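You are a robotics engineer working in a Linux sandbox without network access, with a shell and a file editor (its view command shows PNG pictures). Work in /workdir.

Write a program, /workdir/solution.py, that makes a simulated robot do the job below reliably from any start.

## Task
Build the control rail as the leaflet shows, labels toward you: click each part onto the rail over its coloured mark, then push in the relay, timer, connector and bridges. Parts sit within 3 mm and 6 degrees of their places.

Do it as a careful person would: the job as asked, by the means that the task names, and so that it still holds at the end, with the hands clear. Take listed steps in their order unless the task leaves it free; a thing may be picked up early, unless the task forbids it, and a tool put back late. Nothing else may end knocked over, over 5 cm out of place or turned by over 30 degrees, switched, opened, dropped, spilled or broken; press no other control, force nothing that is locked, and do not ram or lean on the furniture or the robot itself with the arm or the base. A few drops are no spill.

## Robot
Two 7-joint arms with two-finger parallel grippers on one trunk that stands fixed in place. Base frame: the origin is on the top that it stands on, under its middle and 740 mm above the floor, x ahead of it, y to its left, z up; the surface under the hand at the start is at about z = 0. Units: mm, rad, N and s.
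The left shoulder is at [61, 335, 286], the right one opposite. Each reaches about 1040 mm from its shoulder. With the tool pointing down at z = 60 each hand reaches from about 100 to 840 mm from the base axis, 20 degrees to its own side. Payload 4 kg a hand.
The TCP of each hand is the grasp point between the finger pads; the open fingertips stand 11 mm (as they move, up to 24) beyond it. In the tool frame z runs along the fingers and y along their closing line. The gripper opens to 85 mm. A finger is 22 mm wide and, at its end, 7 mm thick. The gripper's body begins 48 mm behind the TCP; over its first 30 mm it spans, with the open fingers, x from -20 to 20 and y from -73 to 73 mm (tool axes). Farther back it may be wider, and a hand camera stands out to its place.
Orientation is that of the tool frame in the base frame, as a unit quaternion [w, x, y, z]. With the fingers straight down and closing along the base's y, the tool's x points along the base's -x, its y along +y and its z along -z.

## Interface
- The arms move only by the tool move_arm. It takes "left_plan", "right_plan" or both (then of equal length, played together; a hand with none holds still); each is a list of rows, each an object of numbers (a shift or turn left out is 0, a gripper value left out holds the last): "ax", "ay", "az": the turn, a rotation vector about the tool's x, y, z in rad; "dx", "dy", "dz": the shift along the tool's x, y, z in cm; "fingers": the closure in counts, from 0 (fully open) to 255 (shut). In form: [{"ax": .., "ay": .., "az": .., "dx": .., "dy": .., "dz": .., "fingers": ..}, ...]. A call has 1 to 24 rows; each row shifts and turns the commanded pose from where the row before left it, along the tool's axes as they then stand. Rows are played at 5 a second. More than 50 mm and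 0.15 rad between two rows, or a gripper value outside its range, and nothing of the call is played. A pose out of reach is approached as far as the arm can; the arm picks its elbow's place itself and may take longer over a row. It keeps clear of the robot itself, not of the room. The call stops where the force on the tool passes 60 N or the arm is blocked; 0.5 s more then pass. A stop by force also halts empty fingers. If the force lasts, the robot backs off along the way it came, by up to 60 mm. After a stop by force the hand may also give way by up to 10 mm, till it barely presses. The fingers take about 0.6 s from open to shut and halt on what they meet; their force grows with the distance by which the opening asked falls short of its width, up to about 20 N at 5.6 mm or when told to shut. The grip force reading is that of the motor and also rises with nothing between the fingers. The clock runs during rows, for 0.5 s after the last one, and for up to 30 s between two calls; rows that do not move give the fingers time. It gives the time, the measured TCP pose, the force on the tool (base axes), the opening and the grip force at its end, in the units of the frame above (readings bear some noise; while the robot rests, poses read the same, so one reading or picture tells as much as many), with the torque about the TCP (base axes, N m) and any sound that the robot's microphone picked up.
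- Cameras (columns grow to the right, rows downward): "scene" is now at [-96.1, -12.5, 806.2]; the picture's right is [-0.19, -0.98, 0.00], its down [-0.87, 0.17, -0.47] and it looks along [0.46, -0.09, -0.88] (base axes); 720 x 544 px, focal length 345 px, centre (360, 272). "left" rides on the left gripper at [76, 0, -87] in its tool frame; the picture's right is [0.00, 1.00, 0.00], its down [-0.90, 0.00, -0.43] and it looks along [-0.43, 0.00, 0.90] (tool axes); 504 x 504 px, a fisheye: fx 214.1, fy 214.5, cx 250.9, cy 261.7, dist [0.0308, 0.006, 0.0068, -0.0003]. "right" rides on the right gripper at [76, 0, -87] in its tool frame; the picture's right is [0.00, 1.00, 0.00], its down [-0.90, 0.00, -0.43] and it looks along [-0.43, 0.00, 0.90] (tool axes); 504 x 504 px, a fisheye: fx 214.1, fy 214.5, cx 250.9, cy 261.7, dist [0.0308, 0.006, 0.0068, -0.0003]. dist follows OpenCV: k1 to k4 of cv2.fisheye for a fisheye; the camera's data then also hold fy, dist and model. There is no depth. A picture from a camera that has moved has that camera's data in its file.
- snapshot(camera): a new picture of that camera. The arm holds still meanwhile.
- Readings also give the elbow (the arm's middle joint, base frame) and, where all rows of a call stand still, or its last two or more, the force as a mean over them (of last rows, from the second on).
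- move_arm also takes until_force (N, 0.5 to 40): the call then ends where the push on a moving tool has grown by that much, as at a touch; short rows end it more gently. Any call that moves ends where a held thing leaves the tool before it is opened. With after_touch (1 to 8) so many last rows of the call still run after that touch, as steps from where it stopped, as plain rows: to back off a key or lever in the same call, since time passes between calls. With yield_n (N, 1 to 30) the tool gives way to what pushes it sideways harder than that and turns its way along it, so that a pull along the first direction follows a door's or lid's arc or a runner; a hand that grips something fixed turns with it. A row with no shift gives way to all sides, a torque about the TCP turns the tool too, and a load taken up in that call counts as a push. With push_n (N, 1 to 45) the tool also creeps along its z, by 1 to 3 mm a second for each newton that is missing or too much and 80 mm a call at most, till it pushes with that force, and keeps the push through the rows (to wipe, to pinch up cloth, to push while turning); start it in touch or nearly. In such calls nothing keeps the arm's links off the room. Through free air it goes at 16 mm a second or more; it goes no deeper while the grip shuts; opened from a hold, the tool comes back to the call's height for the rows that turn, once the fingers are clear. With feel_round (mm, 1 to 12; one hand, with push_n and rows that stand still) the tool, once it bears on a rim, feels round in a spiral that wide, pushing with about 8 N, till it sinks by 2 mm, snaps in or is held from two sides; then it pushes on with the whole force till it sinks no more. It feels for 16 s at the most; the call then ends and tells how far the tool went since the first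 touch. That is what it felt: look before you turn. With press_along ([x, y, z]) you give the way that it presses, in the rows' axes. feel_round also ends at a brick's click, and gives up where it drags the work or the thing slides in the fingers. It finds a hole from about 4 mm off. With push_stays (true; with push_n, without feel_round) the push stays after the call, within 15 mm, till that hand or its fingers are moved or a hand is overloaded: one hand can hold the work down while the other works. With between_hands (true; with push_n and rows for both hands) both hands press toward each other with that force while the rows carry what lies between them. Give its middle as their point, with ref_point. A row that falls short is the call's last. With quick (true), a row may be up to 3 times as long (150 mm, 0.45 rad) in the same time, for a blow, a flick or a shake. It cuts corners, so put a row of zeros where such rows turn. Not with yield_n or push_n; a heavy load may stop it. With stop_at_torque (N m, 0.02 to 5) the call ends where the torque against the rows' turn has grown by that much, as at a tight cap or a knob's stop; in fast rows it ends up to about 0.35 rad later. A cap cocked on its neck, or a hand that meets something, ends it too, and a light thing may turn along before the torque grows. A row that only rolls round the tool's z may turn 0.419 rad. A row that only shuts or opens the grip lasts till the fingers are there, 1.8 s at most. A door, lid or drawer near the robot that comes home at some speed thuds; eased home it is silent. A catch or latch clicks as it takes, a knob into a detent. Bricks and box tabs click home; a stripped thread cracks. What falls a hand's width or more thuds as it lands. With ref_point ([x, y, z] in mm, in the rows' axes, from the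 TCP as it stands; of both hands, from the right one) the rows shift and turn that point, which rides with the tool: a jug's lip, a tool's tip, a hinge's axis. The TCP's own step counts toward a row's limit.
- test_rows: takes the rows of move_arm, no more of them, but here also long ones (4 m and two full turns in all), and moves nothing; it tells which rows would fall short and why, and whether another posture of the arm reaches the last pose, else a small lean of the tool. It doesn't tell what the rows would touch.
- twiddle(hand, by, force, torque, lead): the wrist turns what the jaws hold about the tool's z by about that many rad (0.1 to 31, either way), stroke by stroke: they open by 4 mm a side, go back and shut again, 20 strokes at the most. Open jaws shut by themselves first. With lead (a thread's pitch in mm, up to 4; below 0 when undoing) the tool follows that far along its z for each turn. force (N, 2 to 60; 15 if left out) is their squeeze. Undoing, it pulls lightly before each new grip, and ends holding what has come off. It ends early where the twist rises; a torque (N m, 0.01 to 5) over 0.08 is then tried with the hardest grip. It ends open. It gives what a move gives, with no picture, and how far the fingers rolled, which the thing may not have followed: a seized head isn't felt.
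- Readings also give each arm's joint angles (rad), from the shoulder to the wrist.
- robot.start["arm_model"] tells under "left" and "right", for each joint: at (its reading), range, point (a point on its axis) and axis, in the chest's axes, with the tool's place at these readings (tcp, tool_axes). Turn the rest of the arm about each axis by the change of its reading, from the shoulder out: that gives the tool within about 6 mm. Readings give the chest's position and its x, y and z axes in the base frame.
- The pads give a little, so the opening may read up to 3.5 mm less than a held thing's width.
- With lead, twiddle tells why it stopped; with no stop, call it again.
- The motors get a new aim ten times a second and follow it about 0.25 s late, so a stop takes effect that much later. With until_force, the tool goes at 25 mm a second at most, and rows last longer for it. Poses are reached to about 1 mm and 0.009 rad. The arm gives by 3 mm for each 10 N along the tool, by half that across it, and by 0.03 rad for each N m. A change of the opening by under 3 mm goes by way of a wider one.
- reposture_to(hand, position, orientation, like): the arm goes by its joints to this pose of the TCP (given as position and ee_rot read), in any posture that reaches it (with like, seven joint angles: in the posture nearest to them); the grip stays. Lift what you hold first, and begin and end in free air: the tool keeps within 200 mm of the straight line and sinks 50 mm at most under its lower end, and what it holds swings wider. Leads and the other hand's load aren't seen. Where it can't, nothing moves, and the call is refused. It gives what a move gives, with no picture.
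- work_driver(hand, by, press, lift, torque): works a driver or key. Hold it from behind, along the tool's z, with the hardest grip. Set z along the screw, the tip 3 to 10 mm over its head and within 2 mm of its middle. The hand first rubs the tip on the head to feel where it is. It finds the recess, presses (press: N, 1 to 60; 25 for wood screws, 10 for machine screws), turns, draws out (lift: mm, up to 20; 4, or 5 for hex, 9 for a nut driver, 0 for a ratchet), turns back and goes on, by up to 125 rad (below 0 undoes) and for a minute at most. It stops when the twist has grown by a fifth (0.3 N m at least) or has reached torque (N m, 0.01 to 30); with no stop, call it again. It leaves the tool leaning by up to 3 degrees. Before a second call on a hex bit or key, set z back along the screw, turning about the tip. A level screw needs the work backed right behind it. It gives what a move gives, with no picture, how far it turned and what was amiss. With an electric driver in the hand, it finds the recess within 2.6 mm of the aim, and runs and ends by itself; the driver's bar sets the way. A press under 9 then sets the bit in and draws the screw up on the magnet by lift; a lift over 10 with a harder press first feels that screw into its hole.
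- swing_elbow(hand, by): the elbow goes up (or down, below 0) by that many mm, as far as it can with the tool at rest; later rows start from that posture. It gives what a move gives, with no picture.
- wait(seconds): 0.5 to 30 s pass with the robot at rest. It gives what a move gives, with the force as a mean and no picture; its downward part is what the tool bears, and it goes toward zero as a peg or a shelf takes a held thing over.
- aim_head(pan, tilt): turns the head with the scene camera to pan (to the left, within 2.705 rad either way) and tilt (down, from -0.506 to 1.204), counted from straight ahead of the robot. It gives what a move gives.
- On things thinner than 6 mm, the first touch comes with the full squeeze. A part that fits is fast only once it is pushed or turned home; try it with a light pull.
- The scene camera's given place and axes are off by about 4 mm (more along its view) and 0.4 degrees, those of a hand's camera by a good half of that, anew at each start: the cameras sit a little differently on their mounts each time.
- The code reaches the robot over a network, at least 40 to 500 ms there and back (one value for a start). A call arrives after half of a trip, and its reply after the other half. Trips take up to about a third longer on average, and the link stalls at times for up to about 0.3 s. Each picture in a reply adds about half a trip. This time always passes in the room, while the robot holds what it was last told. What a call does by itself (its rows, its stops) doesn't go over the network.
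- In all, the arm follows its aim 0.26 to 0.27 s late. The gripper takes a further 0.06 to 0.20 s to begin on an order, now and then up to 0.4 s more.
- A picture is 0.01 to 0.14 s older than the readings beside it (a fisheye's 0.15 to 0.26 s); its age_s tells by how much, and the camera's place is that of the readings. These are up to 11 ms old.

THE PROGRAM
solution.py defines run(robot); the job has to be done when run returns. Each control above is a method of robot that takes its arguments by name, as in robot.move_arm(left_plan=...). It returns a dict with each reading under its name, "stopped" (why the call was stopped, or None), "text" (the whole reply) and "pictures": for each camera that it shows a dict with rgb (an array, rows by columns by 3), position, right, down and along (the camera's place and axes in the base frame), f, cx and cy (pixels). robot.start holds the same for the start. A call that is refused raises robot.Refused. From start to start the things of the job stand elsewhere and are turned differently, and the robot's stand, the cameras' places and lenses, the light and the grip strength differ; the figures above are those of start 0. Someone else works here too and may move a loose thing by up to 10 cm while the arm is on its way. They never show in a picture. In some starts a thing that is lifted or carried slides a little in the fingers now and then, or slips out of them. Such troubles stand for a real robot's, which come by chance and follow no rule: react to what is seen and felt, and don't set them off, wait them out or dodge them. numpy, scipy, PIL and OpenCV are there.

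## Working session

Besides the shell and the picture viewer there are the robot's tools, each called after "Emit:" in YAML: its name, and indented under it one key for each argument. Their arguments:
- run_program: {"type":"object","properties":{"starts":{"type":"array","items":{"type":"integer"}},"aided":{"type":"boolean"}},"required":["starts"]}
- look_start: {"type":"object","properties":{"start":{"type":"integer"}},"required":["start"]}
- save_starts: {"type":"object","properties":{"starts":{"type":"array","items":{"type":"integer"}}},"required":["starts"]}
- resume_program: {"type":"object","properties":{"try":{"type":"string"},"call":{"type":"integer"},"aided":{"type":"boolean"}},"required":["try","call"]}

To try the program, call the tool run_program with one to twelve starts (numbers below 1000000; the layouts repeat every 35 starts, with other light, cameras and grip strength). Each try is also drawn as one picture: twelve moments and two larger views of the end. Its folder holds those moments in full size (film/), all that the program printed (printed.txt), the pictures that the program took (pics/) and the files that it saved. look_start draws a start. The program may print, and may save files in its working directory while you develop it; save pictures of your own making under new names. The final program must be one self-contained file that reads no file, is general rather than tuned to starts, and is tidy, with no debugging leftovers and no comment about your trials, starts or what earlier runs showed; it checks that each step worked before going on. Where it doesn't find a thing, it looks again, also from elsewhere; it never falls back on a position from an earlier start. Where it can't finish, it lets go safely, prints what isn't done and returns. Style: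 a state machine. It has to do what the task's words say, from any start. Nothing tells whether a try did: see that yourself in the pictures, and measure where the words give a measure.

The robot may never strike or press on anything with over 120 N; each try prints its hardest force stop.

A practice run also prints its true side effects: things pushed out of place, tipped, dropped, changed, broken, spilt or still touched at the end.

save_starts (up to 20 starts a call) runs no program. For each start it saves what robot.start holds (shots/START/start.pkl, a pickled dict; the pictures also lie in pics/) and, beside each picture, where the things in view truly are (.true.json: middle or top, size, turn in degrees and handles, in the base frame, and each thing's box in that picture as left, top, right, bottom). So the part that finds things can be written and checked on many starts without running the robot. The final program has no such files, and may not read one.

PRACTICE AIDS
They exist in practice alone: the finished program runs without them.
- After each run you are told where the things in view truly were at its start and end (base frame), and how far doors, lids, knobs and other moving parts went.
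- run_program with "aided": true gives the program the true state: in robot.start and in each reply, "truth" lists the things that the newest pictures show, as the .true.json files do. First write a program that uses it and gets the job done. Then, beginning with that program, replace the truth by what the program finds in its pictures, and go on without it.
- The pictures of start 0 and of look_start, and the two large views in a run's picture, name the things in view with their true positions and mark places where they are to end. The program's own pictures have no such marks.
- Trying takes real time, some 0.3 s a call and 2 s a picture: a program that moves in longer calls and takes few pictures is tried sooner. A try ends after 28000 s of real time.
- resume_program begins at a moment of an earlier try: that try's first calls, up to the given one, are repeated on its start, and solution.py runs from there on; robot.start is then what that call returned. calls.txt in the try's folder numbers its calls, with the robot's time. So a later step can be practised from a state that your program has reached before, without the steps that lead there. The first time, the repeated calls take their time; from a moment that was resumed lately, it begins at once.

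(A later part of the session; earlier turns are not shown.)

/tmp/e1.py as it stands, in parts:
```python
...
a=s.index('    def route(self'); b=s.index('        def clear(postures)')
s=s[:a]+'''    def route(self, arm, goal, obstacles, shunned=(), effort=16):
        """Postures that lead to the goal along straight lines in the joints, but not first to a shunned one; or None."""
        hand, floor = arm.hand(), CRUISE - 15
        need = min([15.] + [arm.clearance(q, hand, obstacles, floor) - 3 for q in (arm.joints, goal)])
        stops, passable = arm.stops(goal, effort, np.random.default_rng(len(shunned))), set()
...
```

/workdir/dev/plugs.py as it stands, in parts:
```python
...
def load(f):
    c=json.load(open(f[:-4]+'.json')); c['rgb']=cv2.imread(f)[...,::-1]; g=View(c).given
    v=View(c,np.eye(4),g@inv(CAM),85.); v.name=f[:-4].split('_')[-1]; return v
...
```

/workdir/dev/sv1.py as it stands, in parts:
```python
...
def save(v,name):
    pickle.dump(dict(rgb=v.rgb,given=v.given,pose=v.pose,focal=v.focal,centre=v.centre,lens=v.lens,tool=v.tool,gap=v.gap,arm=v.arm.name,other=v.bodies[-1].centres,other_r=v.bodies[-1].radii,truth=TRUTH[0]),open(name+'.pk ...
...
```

Emit:
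run_program:
  starts: [3523,3524,3525,3526,3527,3528,3529,3530,3531,3532,3533,3534]

```text
start 3523: the program ran to its end; ended at 1782 s after 1140 calls; force stops 0; side effects: none; picture: runs/044_start3523/film.png
truly, at the start (base frame, mm): red bridge middle [312.0, 10.0, 12.0], turned 11.0 degrees; red bridge middle [424.0, -175.0, 5.0], turned 42.0 degrees; blue bridge middle [119.0, -141.0, 5.0], turned 66.0 degrees; power supply middle [110.0, -485.0, 28.0], turned 171.0 degrees; circuit breaker middle [523.0, -484.0, 32.0], turned -121.0 degrees; black relay socket middle [169.0, -428.0, 14.0], turned -177.0 degrees; teal timer socket middle [415.0, -284.0, 14.0], turned 24.0 degrees; grey rail terminal middle [359.0, 325.0, 23.0], turned 114.0 degrees; grey rail terminal middle [391.0, 6.0, 23.0], turned 103.0 degrees; grey rail terminal middle [75.0, 73.0, 23.0], turned 24.0 degrees; grey rail terminal middle [192.0, 128.0, 23.0], turned 23.0 degrees; blue rail terminal middle [102.0, 215.0, 23.0], turned 101.0 degrees; blue rail terminal middle [133.0, -58.0, 23.0], turned -166.0 degrees; green rail terminal middle [185.0, 251.0, 23.0], turned -135.0 degrees; green rail terminal middle [191.0, -104.0, 23.0], turned 96.0 degrees; end stop middle [544.0, 81.0, 19.0], turned -41.0 degrees
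truly, at the end (base frame, mm): red bridge middle [310.0, -210.0, 62.0], turned 90.0 degrees; red bridge middle [310.0, -185.0, 62.0], turned 90.0 degrees; blue bridge middle [309.0, -234.0, 62.0], turned 90.0 degrees; power supply middle [310.0, -89.0, 42.0], turned -90.0 degrees; circuit breaker middle [310.0, -118.0, 45.0], turned -90.0 degrees; black relay socket middle [310.0, -138.0, 28.0], turned 90.0 degrees; teal timer socket middle [310.0, -161.0, 28.0], turned 90.0 degrees; grey rail terminal middle [310.0, -191.0, 37.0], turned 90.0 degrees; grey rail terminal middle [310.0, -178.0, 37.0], turned 90.0 degrees; grey rail terminal middle [310.0, -215.0, 37.0], turned -90.0 degrees; grey rail terminal middle [310.0, -203.0, 37.0], turned -90.0 degrees; blue rail terminal middle [310.0, -240.0, 37.0], turned 90.0 degrees; blue rail terminal middle [310.0, -228.0, 37.0], turned -90.0 degrees; green rail terminal middle [310.0, -265.0, 37.0], turned 90.0 degrees; green rail terminal middle [310.0, -253.0, 37.0], turned 90.0 degrees; end stop middle [310.0, -276.0, 33.0], turned 90.0 degrees
Setback: the black socket has slid in the hand.
Setback: the blue terminal has slid in the hand.
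Setback: the relay has slid in the hand.
Setback: the relay has slipped from the grip.
Setback: the left arm was stopped: stopped (left hand): the held thing left the tool; the commanded pose is now the measured one.
Setback: the relay is not where it was.
Setback: the relay has slipped from the grip.
Setback: the left arm was stopped: stopped (left hand): the held thing left the tool; the commanded pose is now the measured one.
The control rail is built.

start 3524: the program ran to its end; ended at 1329 s after 890 calls; force stops 0; side effects: none; picture: runs/044_start3524/film.png
truly, at the start (base frame, mm): red bridge middle [208.0, 73.0, 5.0], turned 152.0 degrees; red bridge middle [197.0, 143.0, 5.0], turned -56.0 degrees; blue bridge middle [329.0, 347.0, 5.0], turned 110.0 degrees; power supply middle [431.0, -142.0, 28.0], turned -44.0 degrees; circuit breaker middle [504.0, -379.0, 32.0], turned 8.0 degrees; black relay socket middle [148.0, -276.0, 14.0], turned -172.0 degrees; teal timer socket middle [432.0, -529.0, 14.0], turned -6.0 degrees; grey rail terminal middle [408.0, 290.0, 27.0], turned -90.0 degrees; grey rail terminal middle [431.0, 400.0, 23.0], turned -107.0 degrees; grey rail terminal middle [528.0, 217.0, 23.0], turned -149.0 degrees; grey rail terminal middle [425.0, -47.0, 23.0], turned -70.0 degrees; blue rail terminal middle [112.0, 243.0, 23.0], turned -7.0 degrees; blue rail terminal middle [429.0, 20.0, 23.0], turned 82.0 degrees; green rail terminal middle [408.0, 218.0, 27.0], turned -90.0 degrees; green rail terminal middle [548.0, 364.0, 23.0], turned 68.0 degrees; end stop middle [195.0, -58.0, 19.0], turned -62.0 degrees
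truly, at the end (base frame, mm): red bridge middle [311.0, -109.0, 62.0], turned -90.0 degrees; red bridge middle [311.0, -84.0, 62.0], turned 90.0 degrees; blue bridge middle [310.0, -134.0, 62.0], turned 90.0 degrees; power supply middle [310.0, 12.0, 42.0], turned -90.0 degrees; circuit breaker middle [310.0, -18.0, 45.0], turned -90.0 degrees; black relay socket middle [310.0, -38.0, 28.0], turned 90.0 degrees; teal timer socket middle [310.0, -61.0, 28.0], turned 90.0 degrees; grey rail terminal middle [310.0, -90.0, 37.0], turned -91.0 degrees; grey rail terminal middle [310.0, -115.0, 37.0], turned 90.0 degrees; grey rail terminal middle [310.0, -103.0, 37.0], turned 90.0 degrees; grey rail terminal middle [310.0, -78.0, 37.0], turned -90.0 degrees; blue rail terminal middle [310.0, -140.0, 37.0], turned -90.0 degrees; blue rail terminal middle [310.0, -127.0, 37.0], turned 90.0 degrees; green rail terminal middle [310.0, -152.0, 37.0], turned -90.0 degrees; green rail terminal middle [310.0, -165.0, 37.0], turned 90.0 degrees; end stop middle [310.0, -176.0, 33.0], turned -90.0 degrees
Setback: the green terminal has slid in the hand.
The control rail is built.

start 3525: the program ran to its end; ended at 1438 s after 911 calls; force stops 0; side effects: none; picture: runs/044_start3525/film.png
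truly, at the start (base frame, mm): red bridge middle [493.0, 218.0, 5.0], turned -37.0 degrees; red bridge middle [195.0, 22.0, 5.0], turned 71.0 degrees; blue bridge middle [463.0, 175.0, 5.0], turned 9.0 degrees; power supply middle [402.0, -558.0, 28.0], turned -160.0 degrees; circuit breaker middle [203.0, -544.0, 32.0], turned -119.0 degrees; black relay socket middle [526.0, -403.0, 14.0], turned -98.0 degrees; teal timer socket middle [385.0, -392.0, 18.0], turned -90.0 degrees; grey rail terminal middle [571.0, 225.0, 23.0], turned -54.0 degrees; grey rail terminal middle [287.0, 367.0, 23.0], turned 59.0 degrees; grey rail terminal middle [534.0, 351.0, 23.0], turned -91.0 degrees; grey rail terminal middle [445.0, 15.0, 23.0], turned 23.0 degrees; blue rail terminal middle [497.0, 262.0, 23.0], turned -82.0 degrees; blue rail terminal middle [127.0, 112.0, 23.0], turned 21.0 degrees; green rail terminal middle [84.0, 238.0, 23.0], turned 93.0 degrees; green rail terminal middle [191.0, 297.0, 23.0], turned -92.0 degrees; end stop middle [143.0, -103.0, 19.0], turned 129.0 degrees
truly, at the end (base frame, mm): red bridge middle [311.0, -109.0, 62.0], turned 90.0 degrees; red bridge middle [310.0, -83.0, 62.0], turned 90.0 degrees; blue bridge middle [310.0, -134.0, 62.0], turned 90.0 degrees; power supply middle [310.0, 12.0, 42.0], turned -90.0 degrees; circuit breaker middle [310.0, -18.0, 45.0], turned -90.0 degrees; black relay socket middle [310.0, -38.0, 28.0], turned -90.0 degrees; teal timer socket middle [310.0, -60.0, 28.0], turned -90.0 degrees; grey rail terminal middle [310.0, -103.0, 37.0], turned 89.0 degrees; grey rail terminal middle [310.0, -115.0, 37.0], turned -90.0 degrees; grey rail terminal middle [310.0, -90.0, 37.0], turned -90.0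 degrees; grey rail terminal middle [310.0, -78.0, 37.0], turned 90.0 degrees; blue rail terminal middle [310.0, -127.0, 37.0], turned -90.0 degrees; blue rail terminal middle [310.0, -140.0, 37.0], turned -90.0 degrees; green rail terminal middle [310.0, -165.0, 37.0], turned 90.0 degrees; green rail terminal middle [310.0, -152.0, 37.0], turned -90.0 degrees; end stop middle [310.0, -176.0, 33.0], turned -90.0 degrees
The control rail is built.

start 3526: the program ran to its end; ended at 1391 s after 884 calls; force stops 0; side effects: none; picture: runs/044_start3526/film.png
truly, at the start (base frame, mm): red bridge middle [462.0, 77.0, 5.0], turned 82.0 degrees; red bridge middle [396.0, -54.0, 5.0], turned -113.0 degrees; blue bridge middle [444.0, 15.0, 5.0], turned -148.0 degrees; power supply middle [433.0, -517.0, 28.0], turned 157.0 degrees; circuit breaker middle [133.0, -254.0, 32.0], turned 6.0 degrees; black relay socket middle [421.0, -226.0, 14.0], turned 143.0 degrees; teal timer socket middle [357.0, -542.0, 14.0], turned -56.0 degrees; grey rail terminal middle [322.0, 352.0, 6.0], turned -81.0 degrees; grey rail terminal middle [524.0, 336.0, 23.0], turned 23.0 degrees; grey rail terminal middle [408.0, 182.0, 27.0], turned -90.0 degrees; grey rail terminal middle [454.0, -57.0, 23.0], turned 119.0 degrees; blue rail terminal middle [408.0, 254.0, 27.0], turned -90.0 degrees; blue rail terminal middle [525.0, 244.0, 23.0], turned 174.0 degrees; green rail terminal middle [168.0, 250.0, 23.0], turned -79.0 degrees; green rail terminal middle [61.0, 139.0, 23.0], turned -117.0 degrees; end stop middle [572.0, 294.0, 19.0], turned -20.0 degrees
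truly, at the end (base frame, mm): red bridge middle [310.0, -109.0, 62.0], turned -90.0 degrees; red bridge middle [310.0, -84.0, 62.0], turned 90.0 degrees; blue bridge middle [309.0, -134.0, 62.0], turned -90.0 degrees; power supply middle [310.0, 12.0, 42.0], turned -90.0 degrees; circuit breaker middle [310.0, -18.0, 45.0], turned -90.0 degrees; black relay socket middle [310.0, -38.0, 28.0], turned 90.0 degrees; teal timer socket middle [310.0, -61.0, 28.0], turned 90.0 degrees; grey rail terminal middle [310.0, -115.0, 37.0], turned -90.0 degrees; grey rail terminal middle [310.0, -103.0, 37.0], turned -90.0 degrees; grey rail terminal middle [310.0, -90.0, 37.0], turned -90.0 degrees; grey rail terminal middle [310.0, -78.0, 37.0], turned 90.0 degrees; blue rail terminal middle [310.0, -140.0, 37.0], turned -90.0 degrees; blue rail terminal middle [310.0, -127.0, 37.0], turned 90.0 degrees; green rail terminal middle [310.0, -165.0, 37.0], turned -90.0 degrees; green rail terminal middle [310.0, -152.0, 37.0], turned 90.0 degrees; end stop middle [310.0, -176.0, 33.0], turned -90.0 degrees
The control rail is built.

start 3527: the program ran to its end; ended at 1768 s after 967 calls; force stops 0; side effects: none; picture: runs/044_start3527/film.png
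truly, at the start (base frame, mm): red bridge middle [195.0, 375.0, 5.0], turned 134.0 degrees; red bridge middle [397.0, 289.0, 16.0], turned 180.0 degrees; blue bridge middle [227.0, 7.0, 5.0], turned -97.0 degrees; power supply middle [426.0, -131.0, 28.0], turned 119.0 degrees; circuit breaker middle [270.0, -572.0, 32.0], turned 134.0 degrees; black relay socket middle [165.0, -274.0, 14.0], turned 54.0 degrees; teal timer socket middle [221.0, -479.0, 14.0], turned 89.0 degrees; grey rail terminal middle [69.0, 226.0, 23.0], turned 23.0 degrees; grey rail terminal middle [209.0, 152.0, 23.0], turned -135.0 degrees; grey rail terminal middle [511.0, 210.0, 23.0], turned 105.0 degrees; grey rail terminal middle [521.0, 286.0, 23.0], turned 79.0 degrees; blue rail terminal middle [435.0, 56.0, 23.0], turned 64.0 degrees; blue rail terminal middle [331.0, 409.0, 23.0], turned 172.0 degrees; green rail terminal middle [408.0, 218.0, 27.0], turned -90.0 degrees; green rail terminal middle [131.0, 51.0, 23.0], turned 174.0 degrees; end stop middle [410.0, 404.0, 19.0], turned -17.0 degrees
truly, at the end (base frame, mm): red bridge middle [310.0, -109.0, 62.0], turned 90.0 degrees; red bridge middle [310.0, -84.0, 62.0], turned -90.0 degrees; blue bridge middle [310.0, -134.0, 62.0], turned -90.0 degrees; power supply middle [310.0, 12.0, 42.0], turned -90.0 degrees; circuit breaker middle [310.0, -18.0, 45.0], turned -90.0 degrees; black relay socket middle [310.0, -39.0, 28.0], turned -90.0 degrees; teal timer socket middle [310.0, -61.0, 28.0], turned 90.0 degrees; grey rail terminal middle [310.0, -115.0, 37.0], turned 90.0 degrees; grey rail terminal middle [310.0, -103.0, 37.0], turned -89.0 degrees; grey rail terminal middle [310.0, -78.0, 37.0], turned 90.0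 degrees; grey rail terminal middle [310.0, -90.0, 37.0], turned 90.0 degrees; blue rail terminal middle [310.0, -127.0, 37.0], turned 90.0 degrees; blue rail terminal middle [310.0, -140.0, 37.0], turned 90.0 degrees; green rail terminal middle [310.0, -152.0, 37.0], turned -91.0 degrees; green rail terminal middle [310.0, -165.0, 37.0], turned 90.0 degrees; end stop middle [310.0, -176.0, 33.0], turned -90.0 degrees
The control rail is built.

start 3528: the program ran to its end; ended at 1514 s after 987 calls; force stops 0; side effects: none; picture: runs/044_start3528/film.png
truly, at the start (base frame, mm): red bridge middle [99.0, 215.0, 5.0], turned 62.0 degrees; red bridge middle [212.0, -161.0, 5.0], turned 166.0 degrees; blue bridge middle [444.0, -54.0, 5.0], turned -18.0 degrees; power supply middle [437.0, -241.0, 28.0], turned 79.0 degrees; circuit breaker middle [162.0, -350.0, 32.0], turned -74.0 degrees; black relay socket middle [438.0, -142.0, 14.0], turned -133.0 degrees; teal timer socket middle [175.0, -280.0, 14.0], turned -87.0 degrees; grey rail terminal middle [121.0, 9.0, 23.0], turned 46.0 degrees; grey rail terminal middle [613.0, 116.0, 23.0], turned 39.0 degrees; grey rail terminal middle [119.0, 116.0, 23.0], turned -155.0 degrees; grey rail terminal middle [167.0, 102.0, 23.0], turned -166.0 degrees; blue rail terminal middle [216.0, 269.0, 23.0], turned -78.0 degrees; blue rail terminal middle [97.0, -38.0, 23.0], turned 88.0 degrees; green rail terminal middle [564.0, 265.0, 23.0], turned 83.0 degrees; green rail terminal middle [322.0, 118.0, 27.0], turned -90.0 degrees; end stop middle [530.0, 95.0, 19.0], turned -4.0 degrees
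truly, at the end (base frame, mm): red bridge middle [310.0, -209.0, 62.0], turned 90.0 degrees; red bridge middle [310.0, -184.0, 62.0], turned 90.0 degrees; blue bridge middle [310.0, -234.0, 62.0], turned 90.0 degrees; power supply middle [310.0, -88.0, 42.0], turned -90.0 degrees; circuit breaker middle [310.0, -118.0, 45.0], turned -90.0 degrees; black relay socket middle [310.0, -138.0, 28.0], turned -90.0 degrees; teal timer socket middle [310.0, -161.0, 28.0], turned 91.0 degrees; grey rail terminal middle [310.0, -190.0, 37.0], turned -90.0 degrees; grey rail terminal middle [310.0, -178.0, 37.0], turned -89.0 degrees; grey rail terminal middle [310.0, -215.0, 37.0], turned -90.0 degrees; grey rail terminal middle [310.0, -203.0, 37.0], turned 90.0 degrees; blue rail terminal middle [310.0, -228.0, 37.0], turned -90.0 degrees; blue rail terminal middle [310.0, -240.0, 37.0], turned -90.0 degrees; green rail terminal middle [310.0, -252.0, 37.0], turned 90.0 degrees; green rail terminal middle [310.0, -265.0, 37.0], turned -90.0 degrees; end stop middle [310.0, -276.0, 33.0], turned 90.0 degrees
Setback: the right hand was stopped on its way up: stopped in row 5 (right hand): the held thing left the tool; the commanded pose is now the measured one.
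Setback: the green terminal has slid in the hand.
The control rail is built.

start 3529: the program ran to its end; ended at 1392 s after 925 calls; force stops 0; side effects: none; picture: runs/044_start3529/film.png
truly, at the start (base frame, mm): red bridge middle [93.0, 22.0, 5.0], turned -36.0 degrees; red bridge middle [192.0, -145.0, 5.0], turned 140.0 degrees; blue bridge middle [198.0, 37.0, 5.0], turned 122.0 degrees; power supply middle [444.0, -268.0, 28.0], turned -14.0 degrees; circuit breaker middle [562.0, -526.0, 32.0], turned -158.0 degrees; black relay socket middle [173.0, -435.0, 14.0], turned -7.0 degrees; teal timer socket middle [448.0, -189.0, 14.0], turned 59.0 degrees; grey rail terminal middle [375.0, 3.0, 23.0], turned -95.0 degrees; grey rail terminal middle [441.0, -11.0, 23.0], turned -111.0 degrees; grey rail terminal middle [511.0, 247.0, 23.0], turned 52.0 degrees; grey rail terminal middle [126.0, 219.0, 23.0], turned -88.0 degrees; blue rail terminal middle [115.0, 84.0, 23.0], turned -89.0 degrees; blue rail terminal middle [378.0, 271.0, 23.0], turned -149.0 degrees; green rail terminal middle [203.0, 256.0, 23.0], turned -89.0 degrees; green rail terminal middle [183.0, 85.0, 23.0], turned -115.0 degrees; end stop middle [422.0, -98.0, 19.0], turned 147.0 degrees
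truly, at the end (base frame, mm): red bridge middle [309.0, -209.0, 62.0], turned 89.0 degrees; red bridge middle [309.0, -184.0, 62.0], turned 90.0 degrees; blue bridge middle [309.0, -234.0, 62.0], turned 90.0 degrees; power supply middle [310.0, -88.0, 42.0], turned -90.0 degrees; circuit breaker middle [310.0, -118.0, 45.0], turned -90.0 degrees; black relay socket middle [310.0, -138.0, 28.0], turned -90.0 degrees; teal timer socket middle [310.0, -161.0, 28.0], turned 90.0 degrees; grey rail terminal middle [310.0, -178.0, 37.0], turned -90.0 degrees; grey rail terminal middle [310.0, -190.0, 37.0], turned -90.0 degrees; grey rail terminal middle [310.0, -203.0, 37.0], turned -91.0 degrees; grey rail terminal middle [310.0, -215.0, 37.0], turned -90.0 degrees; blue rail terminal middle [310.0, -240.0, 37.0], turned 89.0 degrees; blue rail terminal middle [310.0, -228.0, 37.0], turned 90.0 degrees; green rail terminal middle [310.0, -265.0, 37.0], turned -90.0 degrees; green rail terminal middle [310.0, -252.0, 37.0], turned -91.0 degrees; end stop middle [310.0, -276.0, 33.0], turned 89.0 degrees
Setback: the left arm finds no way to [ 165. -365.  110.].
The control rail is built.

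start 3530: the program ran to its end; ended at 2137 s after 1112 calls; force stops 0; side effects: none; picture: runs/044_start3530/film.png
truly, at the start (base frame, mm): red bridge middle [62.0, 572.0, 5.0], turned 180.0 degrees; red bridge middle [142.0, 561.0, 5.0], turned 177.0 degrees; blue bridge middle [139.0, 284.0, 5.0], turned -177.0 degrees; power supply middle [23.0, -101.0, 28.0], turned -106.0 degrees; circuit breaker middle [92.0, 41.0, 32.0], turned 18.0 degrees; black relay socket middle [376.0, 180.0, 14.0], turned -149.0 degrees; teal timer socket middle [332.0, -281.0, 14.0], turned -111.0 degrees; grey rail terminal middle [382.0, 334.0, 6.0], turned 131.0 degrees; grey rail terminal middle [316.0, 592.0, 23.0], turned 84.0 degrees; grey rail terminal middle [500.0, 492.0, 23.0], turned 169.0 degrees; grey rail terminal middle [437.0, 513.0, 23.0], turned -43.0 degrees; blue rail terminal middle [145.0, 384.0, 23.0], turned -150.0 degrees; blue rail terminal middle [420.0, 606.0, 23.0], turned -36.0 degrees; green rail terminal middle [439.0, 421.0, 23.0], turned -39.0 degrees; green rail terminal middle [139.0, 495.0, 23.0], turned -159.0 degrees; end stop middle [136.0, 172.0, 19.0], turned 131.0 degrees
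truly, at the end (base frame, mm): red bridge middle [260.0, 141.0, 62.0], turned 90.0 degrees; red bridge middle [259.0, 166.0, 62.0], turned 90.0 degrees; blue bridge middle [259.0, 116.0, 62.0], turned 90.0 degrees; power supply middle [260.0, 262.0, 42.0], turned -90.0 degrees; circuit breaker middle [260.0, 232.0, 45.0], turned -90.0 degrees; black relay socket middle [260.0, 212.0, 28.0], turned 90.0 degrees; teal timer socket middle [260.0, 190.0, 28.0], turned -90.0 degrees; grey rail terminal middle [259.0, 135.0, 37.0], turned 90.0 degrees; grey rail terminal middle [259.0, 147.0, 37.0], turned -90.0 degrees; grey rail terminal middle [259.0, 172.0, 37.0], turned 90.0 degrees; grey rail terminal middle [259.0, 160.0, 37.0], turned -90.0 degrees; blue rail terminal middle [259.0, 122.0, 37.0], turned 90.0 degrees; blue rail terminal middle [259.0, 110.0, 37.0], turned -90.0 degrees; green rail terminal middle [259.0, 98.0, 37.0], turned -90.0 degrees; green rail terminal middle [259.0, 85.0, 37.0], turned 90.0 degrees; end stop middle [259.0, 74.0, 33.0], turned 90.0 degrees
Setback: the power supply has slid in the hand.
Setback: the grey terminal has slid in the hand.
Setback: the blue terminal has slid in the hand.
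Setback: the blue terminal has slid in the hand.
Setback: the left arm finds no way to [ 464. -186.  136.].
Setback: the right arm finds no way to [144. 289. 114.].
The control rail is built.

start 3531: the program ran to its end; ended at 1606 s after 975 calls; force stops 0; side effects: none; picture: runs/044_start3531/film.png
truly, at the start (base frame, mm): red bridge middle [159.0, 181.0, 5.0], turned -70.0 degrees; red bridge middle [466.0, 310.0, 5.0], turned 175.0 degrees; blue bridge middle [413.0, 405.0, 16.0], turned 0.0 degrees; power supply middle [434.0, 19.0, 28.0], turned 96.0 degrees; circuit breaker middle [125.0, -190.0, 32.0], turned 112.0 degrees; black relay socket middle [272.0, -366.0, 14.0], turned 106.0 degrees; teal timer socket middle [505.0, -313.0, 11.0], turned -22.0 degrees; grey rail terminal middle [214.0, 525.0, 23.0], turned -67.0 degrees; grey rail terminal middle [90.0, 220.0, 23.0], turned -15.0 degrees; grey rail terminal middle [502.0, 510.0, 23.0], turned 27.0 degrees; grey rail terminal middle [421.0, 215.0, 23.0], turned -132.0 degrees; blue rail terminal middle [205.0, 389.0, 23.0], turned 171.0 degrees; blue rail terminal middle [180.0, 301.0, 23.0], turned -18.0 degrees; green rail terminal middle [342.0, 520.0, 23.0], turned -105.0 degrees; green rail terminal middle [414.0, 151.0, 23.0], turned 24.0 degrees; end stop middle [153.0, 77.0, 19.0], turned 78.0 degrees
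truly, at the end (base frame, mm): red bridge middle [309.0, 66.0, 62.0], turned 90.0 degrees; red bridge middle [309.0, 42.0, 62.0], turned 90.0 degrees; blue bridge middle [310.0, 17.0, 62.0], turned -90.0 degrees; power supply middle [310.0, 162.0, 42.0], turned -90.0 degrees; circuit breaker middle [310.0, 132.0, 45.0], turned -90.0 degrees; black relay socket middle [310.0, 112.0, 28.0], turned -90.0 degrees; teal timer socket middle [309.0, 90.0, 28.0], turned -90.0 degrees; grey rail terminal middle [310.0, 35.0, 37.0], turned 90.0 degrees; grey rail terminal middle [310.0, 47.0, 37.0], turned -91.0 degrees; grey rail terminal middle [310.0, 60.0, 37.0], turned 90.0 degrees; grey rail terminal middle [310.0, 72.0, 37.0], turned -90.0 degrees; blue rail terminal middle [310.0, 10.0, 37.0], turned 90.0 degrees; blue rail terminal middle [310.0, 23.0, 37.0], turned -90.0 degrees; green rail terminal middle [310.0, -2.0, 37.0], turned 90.0 degrees; green rail terminal middle [310.0, -15.0, 37.0], turned -90.0 degrees; end stop middle [310.0, -26.0, 33.0], turned -90.0 degrees
The control rail is built.

start 3532: the program ran to its end; ended at 2617 s after 1471 calls; force stops 0; side effects: none; picture: runs/044_start3532/film.png
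truly, at the start (base frame, mm): red bridge middle [142.0, 259.0, 5.0], turned -50.0 degrees; red bridge middle [415.0, 77.0, 5.0], turned 66.0 degrees; blue bridge middle [400.0, 138.0, 5.0], turned 94.0 degrees; power supply middle [471.0, -336.0, 28.0], turned 62.0 degrees; circuit breaker middle [319.0, -376.0, 36.0], turned -95.0 degrees; black relay socket middle [164.0, -123.0, 14.0], turned 61.0 degrees; teal timer socket middle [486.0, -442.0, 14.0], turned 58.0 degrees; grey rail terminal middle [215.0, 403.0, 23.0], turned 147.0 degrees; grey rail terminal middle [103.0, 88.0, 23.0], turned 38.0 degrees; grey rail terminal middle [559.0, 294.0, 23.0], turned 159.0 degrees; grey rail terminal middle [430.0, -4.0, 23.0], turned 18.0 degrees; blue rail terminal middle [387.0, 424.0, 23.0], turned -105.0 degrees; blue rail terminal middle [460.0, 235.0, 23.0], turned -176.0 degrees; green rail terminal middle [145.0, 198.0, 23.0], turned 108.0 degrees; green rail terminal middle [178.0, 79.0, 23.0], turned 50.0 degrees; end stop middle [143.0, 308.0, 19.0], turned -118.0 degrees
truly, at the end (base frame, mm): red bridge middle [109.0, 318.0, 5.0], turned -49.0 degrees; red bridge middle [310.0, -34.0, 62.0], turned -90.0 degrees; blue bridge middle [400.0, 138.0, 5.0], turned 94.0 degrees; power supply middle [310.0, 62.0, 42.0], turned -90.0 degrees; circuit breaker middle [310.0, 32.0, 45.0], turned -90.0 degrees; black relay socket middle [310.0, 12.0, 28.0], turned -90.0 degrees; teal timer socket middle [310.0, -10.0, 28.0], turned 90.0 degrees; grey rail terminal middle [310.0, -65.0, 37.0], turned 90.0 degrees; grey rail terminal middle [310.0, -28.0, 37.0], turned -90.0 degrees; grey rail terminal middle [310.0, -53.0, 37.0], turned -90.0 degrees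; grey rail terminal middle [310.0, -40.0, 37.0], turned 90.0 degrees; blue rail terminal middle [310.0, -90.0, 37.0], turned 90.0 degrees; blue rail terminal middle [310.0, -78.0, 37.0], turned 90.0 degrees; green rail terminal middle [310.0, -115.0, 37.0], turned 90.0 degrees; green rail terminal middle [310.0, -102.0, 37.0], turned -90.0 degrees; end stop middle [310.0, -126.0, 33.0], turned -90.0 degrees
Setback: the breaker has slid in the hand.
Setback: the green terminal has slid in the hand.
Setback: the right arm was stopped: stopped (right hand): the held thing left the tool; the commanded pose is now the measured one.
Setback: the right arm finds no way to [203.  94. 142.].
Setback: the right arm was stopped: stopped (right hand): the held thing left the tool; the commanded pose is now the measured one.
Setback: the right arm was stopped: stopped (right hand): the held thing left the tool; the commanded pose is now the measured one.
Setback: the red bridge is not where it was.
Setback: the right arm was stopped: stopped (right hand): the held thing left the tool; the commanded pose is now the measured one.
Setback: the fingers closed to 0 mm on the red bridge.
Setback: there is no way to pick up the red bridge.
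Setback: there is no way to pick up the red bridge.
Setback: there is no way to pick up the red bridge.
Setback: there is no way to pick up the red bridge.
Setback: there is no way to pick up the red bridge.
Setback: there is no way to pick up the red bridge.
Setback: there is no way to pick up the red bridge.
Setback: there is no way to pick up the red bridge.
Setback: there is no way to pick up the red bridge.
Setback: there is no way to pick up the red bridge.
Setback: there is no way to pick up the red bridge.
Setback: there is no way to pick up the red bridge.
Setback: there is no way to pick up the red bridge.
Setback: there is no way to pick up the red bridge.
Setback: there is no way to pick up the red bridge.
Setback: there is no way to pick up the red bridge.
Setback: there is no way to pick up the red bridge.
Setback: there is no way to pick up the red bridge.
Not done: not fitted: red bridge, blue bridge.

start 3533: the program ran to its end; ended at 1610 s after 1022 calls; force stops 0; side effects: none; picture: runs/044_start3533/film.png
truly, at the start (base frame, mm): red bridge middle [265.0, 374.0, 5.0], turned 53.0 degrees; red bridge middle [485.0, 349.0, 5.0], turned 6.0 degrees; blue bridge middle [463.0, -8.0, 5.0], turned -48.0 degrees; power supply middle [385.0, -292.0, 32.0], turned -90.0 degrees; circuit breaker middle [163.0, -339.0, 32.0], turned 73.0 degrees; black relay socket middle [159.0, -76.0, 14.0], turned 132.0 degrees; teal timer socket middle [470.0, -486.0, 14.0], turned -164.0 degrees; grey rail terminal middle [144.0, 295.0, 23.0], turned 12.0 degrees; grey rail terminal middle [146.0, 0.0, 23.0], turned 140.0 degrees; grey rail terminal middle [376.0, 430.0, 23.0], turned -149.0 degrees; grey rail terminal middle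 [218.0, -24.0, 23.0], turned 177.0 degrees; blue rail terminal middle [482.0, 280.0, 23.0], turned -18.0 degrees; blue rail terminal middle [436.0, 421.0, 23.0], turned 131.0 degrees; green rail terminal middle [449.0, 52.0, 23.0], turned -80.0 degrees; green rail terminal middle [126.0, 92.0, 23.0], turned -83.0 degrees; end stop middle [424.0, -105.0, 19.0], turned -26.0 degrees
truly, at the end (base frame, mm): red bridge middle [310.0, -109.0, 62.0], turned 90.0 degrees; red bridge middle [310.0, -85.0, 62.0], turned 90.0 degrees; blue bridge middle [310.0, -134.0, 62.0], turned 90.0 degrees; power supply middle [310.0, 12.0, 42.0], turned -90.0 degrees; circuit breaker middle [310.0, -18.0, 45.0], turned -90.0 degrees; black relay socket middle [310.0, -38.0, 28.0], turned -90.0 degrees; teal timer socket middle [310.0, -60.0, 28.0], turned -90.0 degrees; grey rail terminal middle [310.0, -115.0, 37.0], turned -90.0 degrees; grey rail terminal middle [310.0, -78.0, 37.0], turned 90.0 degrees; grey rail terminal middle [310.0, -103.0, 37.0], turned -90.0 degrees; grey rail terminal middle [310.0, -90.0, 37.0], turned 90.0 degrees; blue rail terminal middle [310.0, -140.0, 37.0], turned 90.0 degrees; blue rail terminal middle [310.0, -127.0, 37.0], turned 90.0 degrees; green rail terminal middle [310.0, -152.0, 37.0], turned -91.0 degrees; green rail terminal middle [310.0, -165.0, 37.0], turned -90.0 degrees; end stop middle [310.0, -176.0, 33.0], turned 90.0 degrees
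Setback: the right arm finds no way to [140. 296. 112.].
Setback: the grey terminal has slid in the hand.
Setback: the red bridge has slid in the hand.
Setback: the left arm was stopped: stopped (left hand): the held thing left the tool; the commanded pose is now the measured one.
The control rail is built.

start 3534: the program ran to its end; ended at 2070 s after 1184 calls; force stops 0; side effects: none; picture: runs/044_start3534/film.png
truly, at the start (base frame, mm): red bridge middle [156.0, 245.0, 5.0], turned 178.0 degrees; red bridge middle [383.0, 333.0, 5.0], turned 180.0 degrees; blue bridge middle [282.0, 366.0, 5.0], turned -143.0 degrees; power supply middle [385.0, -292.0, 32.0], turned -90.0 degrees; circuit breaker middle [420.0, -180.0, 32.0], turned 174.0 degrees; black relay socket middle [121.0, -243.0, 14.0], turned -178.0 degrees; teal timer socket middle [507.0, -367.0, 14.0], turned 42.0 degrees; grey rail terminal middle [430.0, 43.0, 23.0], turned -46.0 degrees; grey rail terminal middle [210.0, 357.0, 23.0], turned -142.0 degrees; grey rail terminal middle [513.0, 185.0, 23.0], turned 118.0 degrees; grey rail terminal middle [158.0, -50.0, 23.0], turned -145.0 degrees; blue rail terminal middle [552.0, 268.0, 23.0], turned -176.0 degrees; blue rail terminal middle [161.0, 100.0, 23.0], turned -56.0 degrees; green rail terminal middle [436.0, 371.0, 23.0], turned 98.0 degrees; green rail terminal middle [50.0, 115.0, 23.0], turned 3.0 degrees; end stop middle [462.0, -96.0, 19.0], turned -157.0 degrees
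truly, at the end (base frame, mm): red bridge middle [310.0, -108.0, 62.0], turned -90.0 degrees; red bridge middle [309.0, -84.0, 62.0], turned -91.0 degrees; blue bridge middle [309.0, -134.0, 62.0], turned 90.0 degrees; power supply middle [310.0, 12.0, 42.0], turned -90.0 degrees; circuit breaker middle [310.0, -18.0, 45.0], turned -91.0 degrees; black relay socket middle [310.0, -39.0, 28.0], turned 89.0 degrees; teal timer socket middle [310.0, -61.0, 28.0], turned 89.0 degrees; grey rail terminal middle [310.0, -78.0, 37.0], turned -91.0 degrees; grey rail terminal middle [310.0, -115.0, 37.0], turned -90.0 degrees; grey rail terminal middle [310.0, -90.0, 37.0], turned 90.0 degrees; grey rail terminal middle [310.0, -103.0, 37.0], turned -89.0 degrees; blue rail terminal middle [310.0, -128.0, 37.0], turned 90.0 degrees; blue rail terminal middle [310.0, -140.0, 37.0], turned -90.0 degrees; green rail terminal middle [310.0, -152.0, 37.0], turned 90.0 degrees; green rail terminal middle [310.0, -165.0, 37.0], turned -90.0 degrees; end stop middle [310.0, -176.0, 33.0], turned 90.0 degrees
Setback: the grey terminal has slid in the hand.
Setback: the right arm was stopped: stopped (right hand): the held thing left the tool; the commanded pose is now the measured one.
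Setback: the right hand was stopped on its way up: stopped in row 1 (right hand): the held thing left the tool; the commanded pose is now the measured one.
Setback: the green terminal has slid in the hand.
Setback: the left hand was stopped on its way up: stopped in row 5 (left hand): the held thing left the tool; the commanded pose is now the measured one.
Setback: the left arm finds no way to [ 193. -302.  110.].
Setback: the left arm was stopped: stopped (left hand): the held thing left the tool; the commanded pose is now the measured one.
Setback: the right arm was stopped: stopped (right hand): the held thing left the tool; the commanded pose is now the measured one.
The control rail is built.
```

```bash
cd /workdir && ls runs/044_start3532/pics/*.png | tail -70 | xargs -n1 basename | tr '\n' ' '; python - <<'EOF'
from PIL import Image
import glob, json, numpy as np
fs=sorted(glob.glob('runs/044_start3532/pics/*t.png'), key=lambda f:int(f.split('/')[-1].split('_')[0]))
c=[]
for f in fs[-70:]:
    j=json.load(open(f[:-4]+'.json'))
    p=np.array(j['position']); d=np.linalg.norm(p-[109,318,5])
    c.append((d,f))
for d,f in c: print(round(d),f.split('/')[-1],end='; ')
best=sorted(c)[:12:2]
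W=Image.new('RGB',(1512,1008))
for k,(d,f) in enumerate(best): W.paste(Image.open(f),(k%3*504,k//3*504))
W.save('v/a.png'); print(best)
EOF
```

```text
479_left.png 484_left.png 489_left.png 508_left.png 511_left.png 516_left.png 521_left.png 526_left.png 544_left.png 548_right.png 553_right.png 559_right.png 570_right.png 575_right.png 580_right.png 585_right.png 602_right.png 605_right.png 611_right.png 617_right.png 622_right.png 640_right.png 644_right.png 663_left.png 666_left.png 669_left.png 674_right.png 705_right.png 713_right.png 718_right.png 723_right.png 740_right.png 743_right.png 750_right.png 759_right.png 762_right.png 765_right.png 770_left.png 777_left.png 782_left.png 786_left.png 803_left.png 806_left.png 811_left.png 816_left.png 821_left.png 837_left.png 840_right.png 846_right.png 853_right.png 856_right.png 873_right.png 877_left.png 884_left.png 891_left.png 903_right.png 913_right.png 918_left.png 921_left.png 924_left.png 929_left.png 934_right.png 938_left.png 942_left.png 945_left.png 949_right.png 971_right.png 993_right.png 996_right.png 999_right.png 277 1299_right.png; 367 1302_left.png; 351 1307_left.png; 318 1310_left.png; 358 1314_left.png; 343 1318_left.png; 357 1322_left.png; 278 1325_right.png; 357 1328_left.png; 342 1333_left.png; 350 1336_left.png; 319 1339_left.png; 358 1342_left.png; 367 1345_left.png; 278 1348_right.png; 367 1351_left.png; 351 1356_left.png; 318 1359_left.png; 358 1362_left.png; 343 1367_left.png; 357 1371_left.png; 277 1374_right.png; 357 1377_left.png; 343 1382_left.png; 351 1385_left.png; 318 1388_left.png; 358 1391_left.png; 366 1394_left.png; 277 1397_right.png; 366 1400_left.png; 351 1405_left.png; 318 1408_left.png; 358 1411_left.png; 343 1415_left.png; 357 1419_left.png; 277 1423_right.png; 357 1426_left.png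; 342 1431_left.png; 351 1434_left.png; 318 1437_left.png; 358 1440_left.png; 367 1443_left.png; 277 1446_right.png; 367 1449_left.png; 351 1454_left.png; 318 1457_left.png; 358 1460_left.png; 343 1464_left.png; 357 1468_left.png; 277 1471_right.png; 357 1474_left.png; 343 1479_left.png; 351 1482_left.png; 318 1486_left.png; 358 1489_left.png; 367 1492_left.png; 277 1495_right.png; 367 1498_left.png; 351 1503_left.png; 318 1506_left.png; 357 1509_left.png; 343 1513_left.png; 357 1517_left.png; 277 1520_right.png; 357 1523_left.png; 343 1528_left.png; 351 1531_left.png; 317 1534_left.png; 358 1537_left.png; 367 1540_left.png; [(np.float64(276.782134539063), 'runs/044_start3532/pics/1397_right.png'), (np.float64(276.8752426635505), 'runs/044_start3532/pics/1423_right.png'), (np.float64(277.2407076891848), 'runs/044_start3532/pics/1495_right.png'), (np.float64(277.29055158804096), 'runs/044_start3532/pics/1471_right.png'), (np.float64(277.5038378112995), 'runs/044_start3532/pics/1348_right.png'), (np.float64(317.4569892127121), 'runs/044_start3532/pics/1534_left.png')]
```

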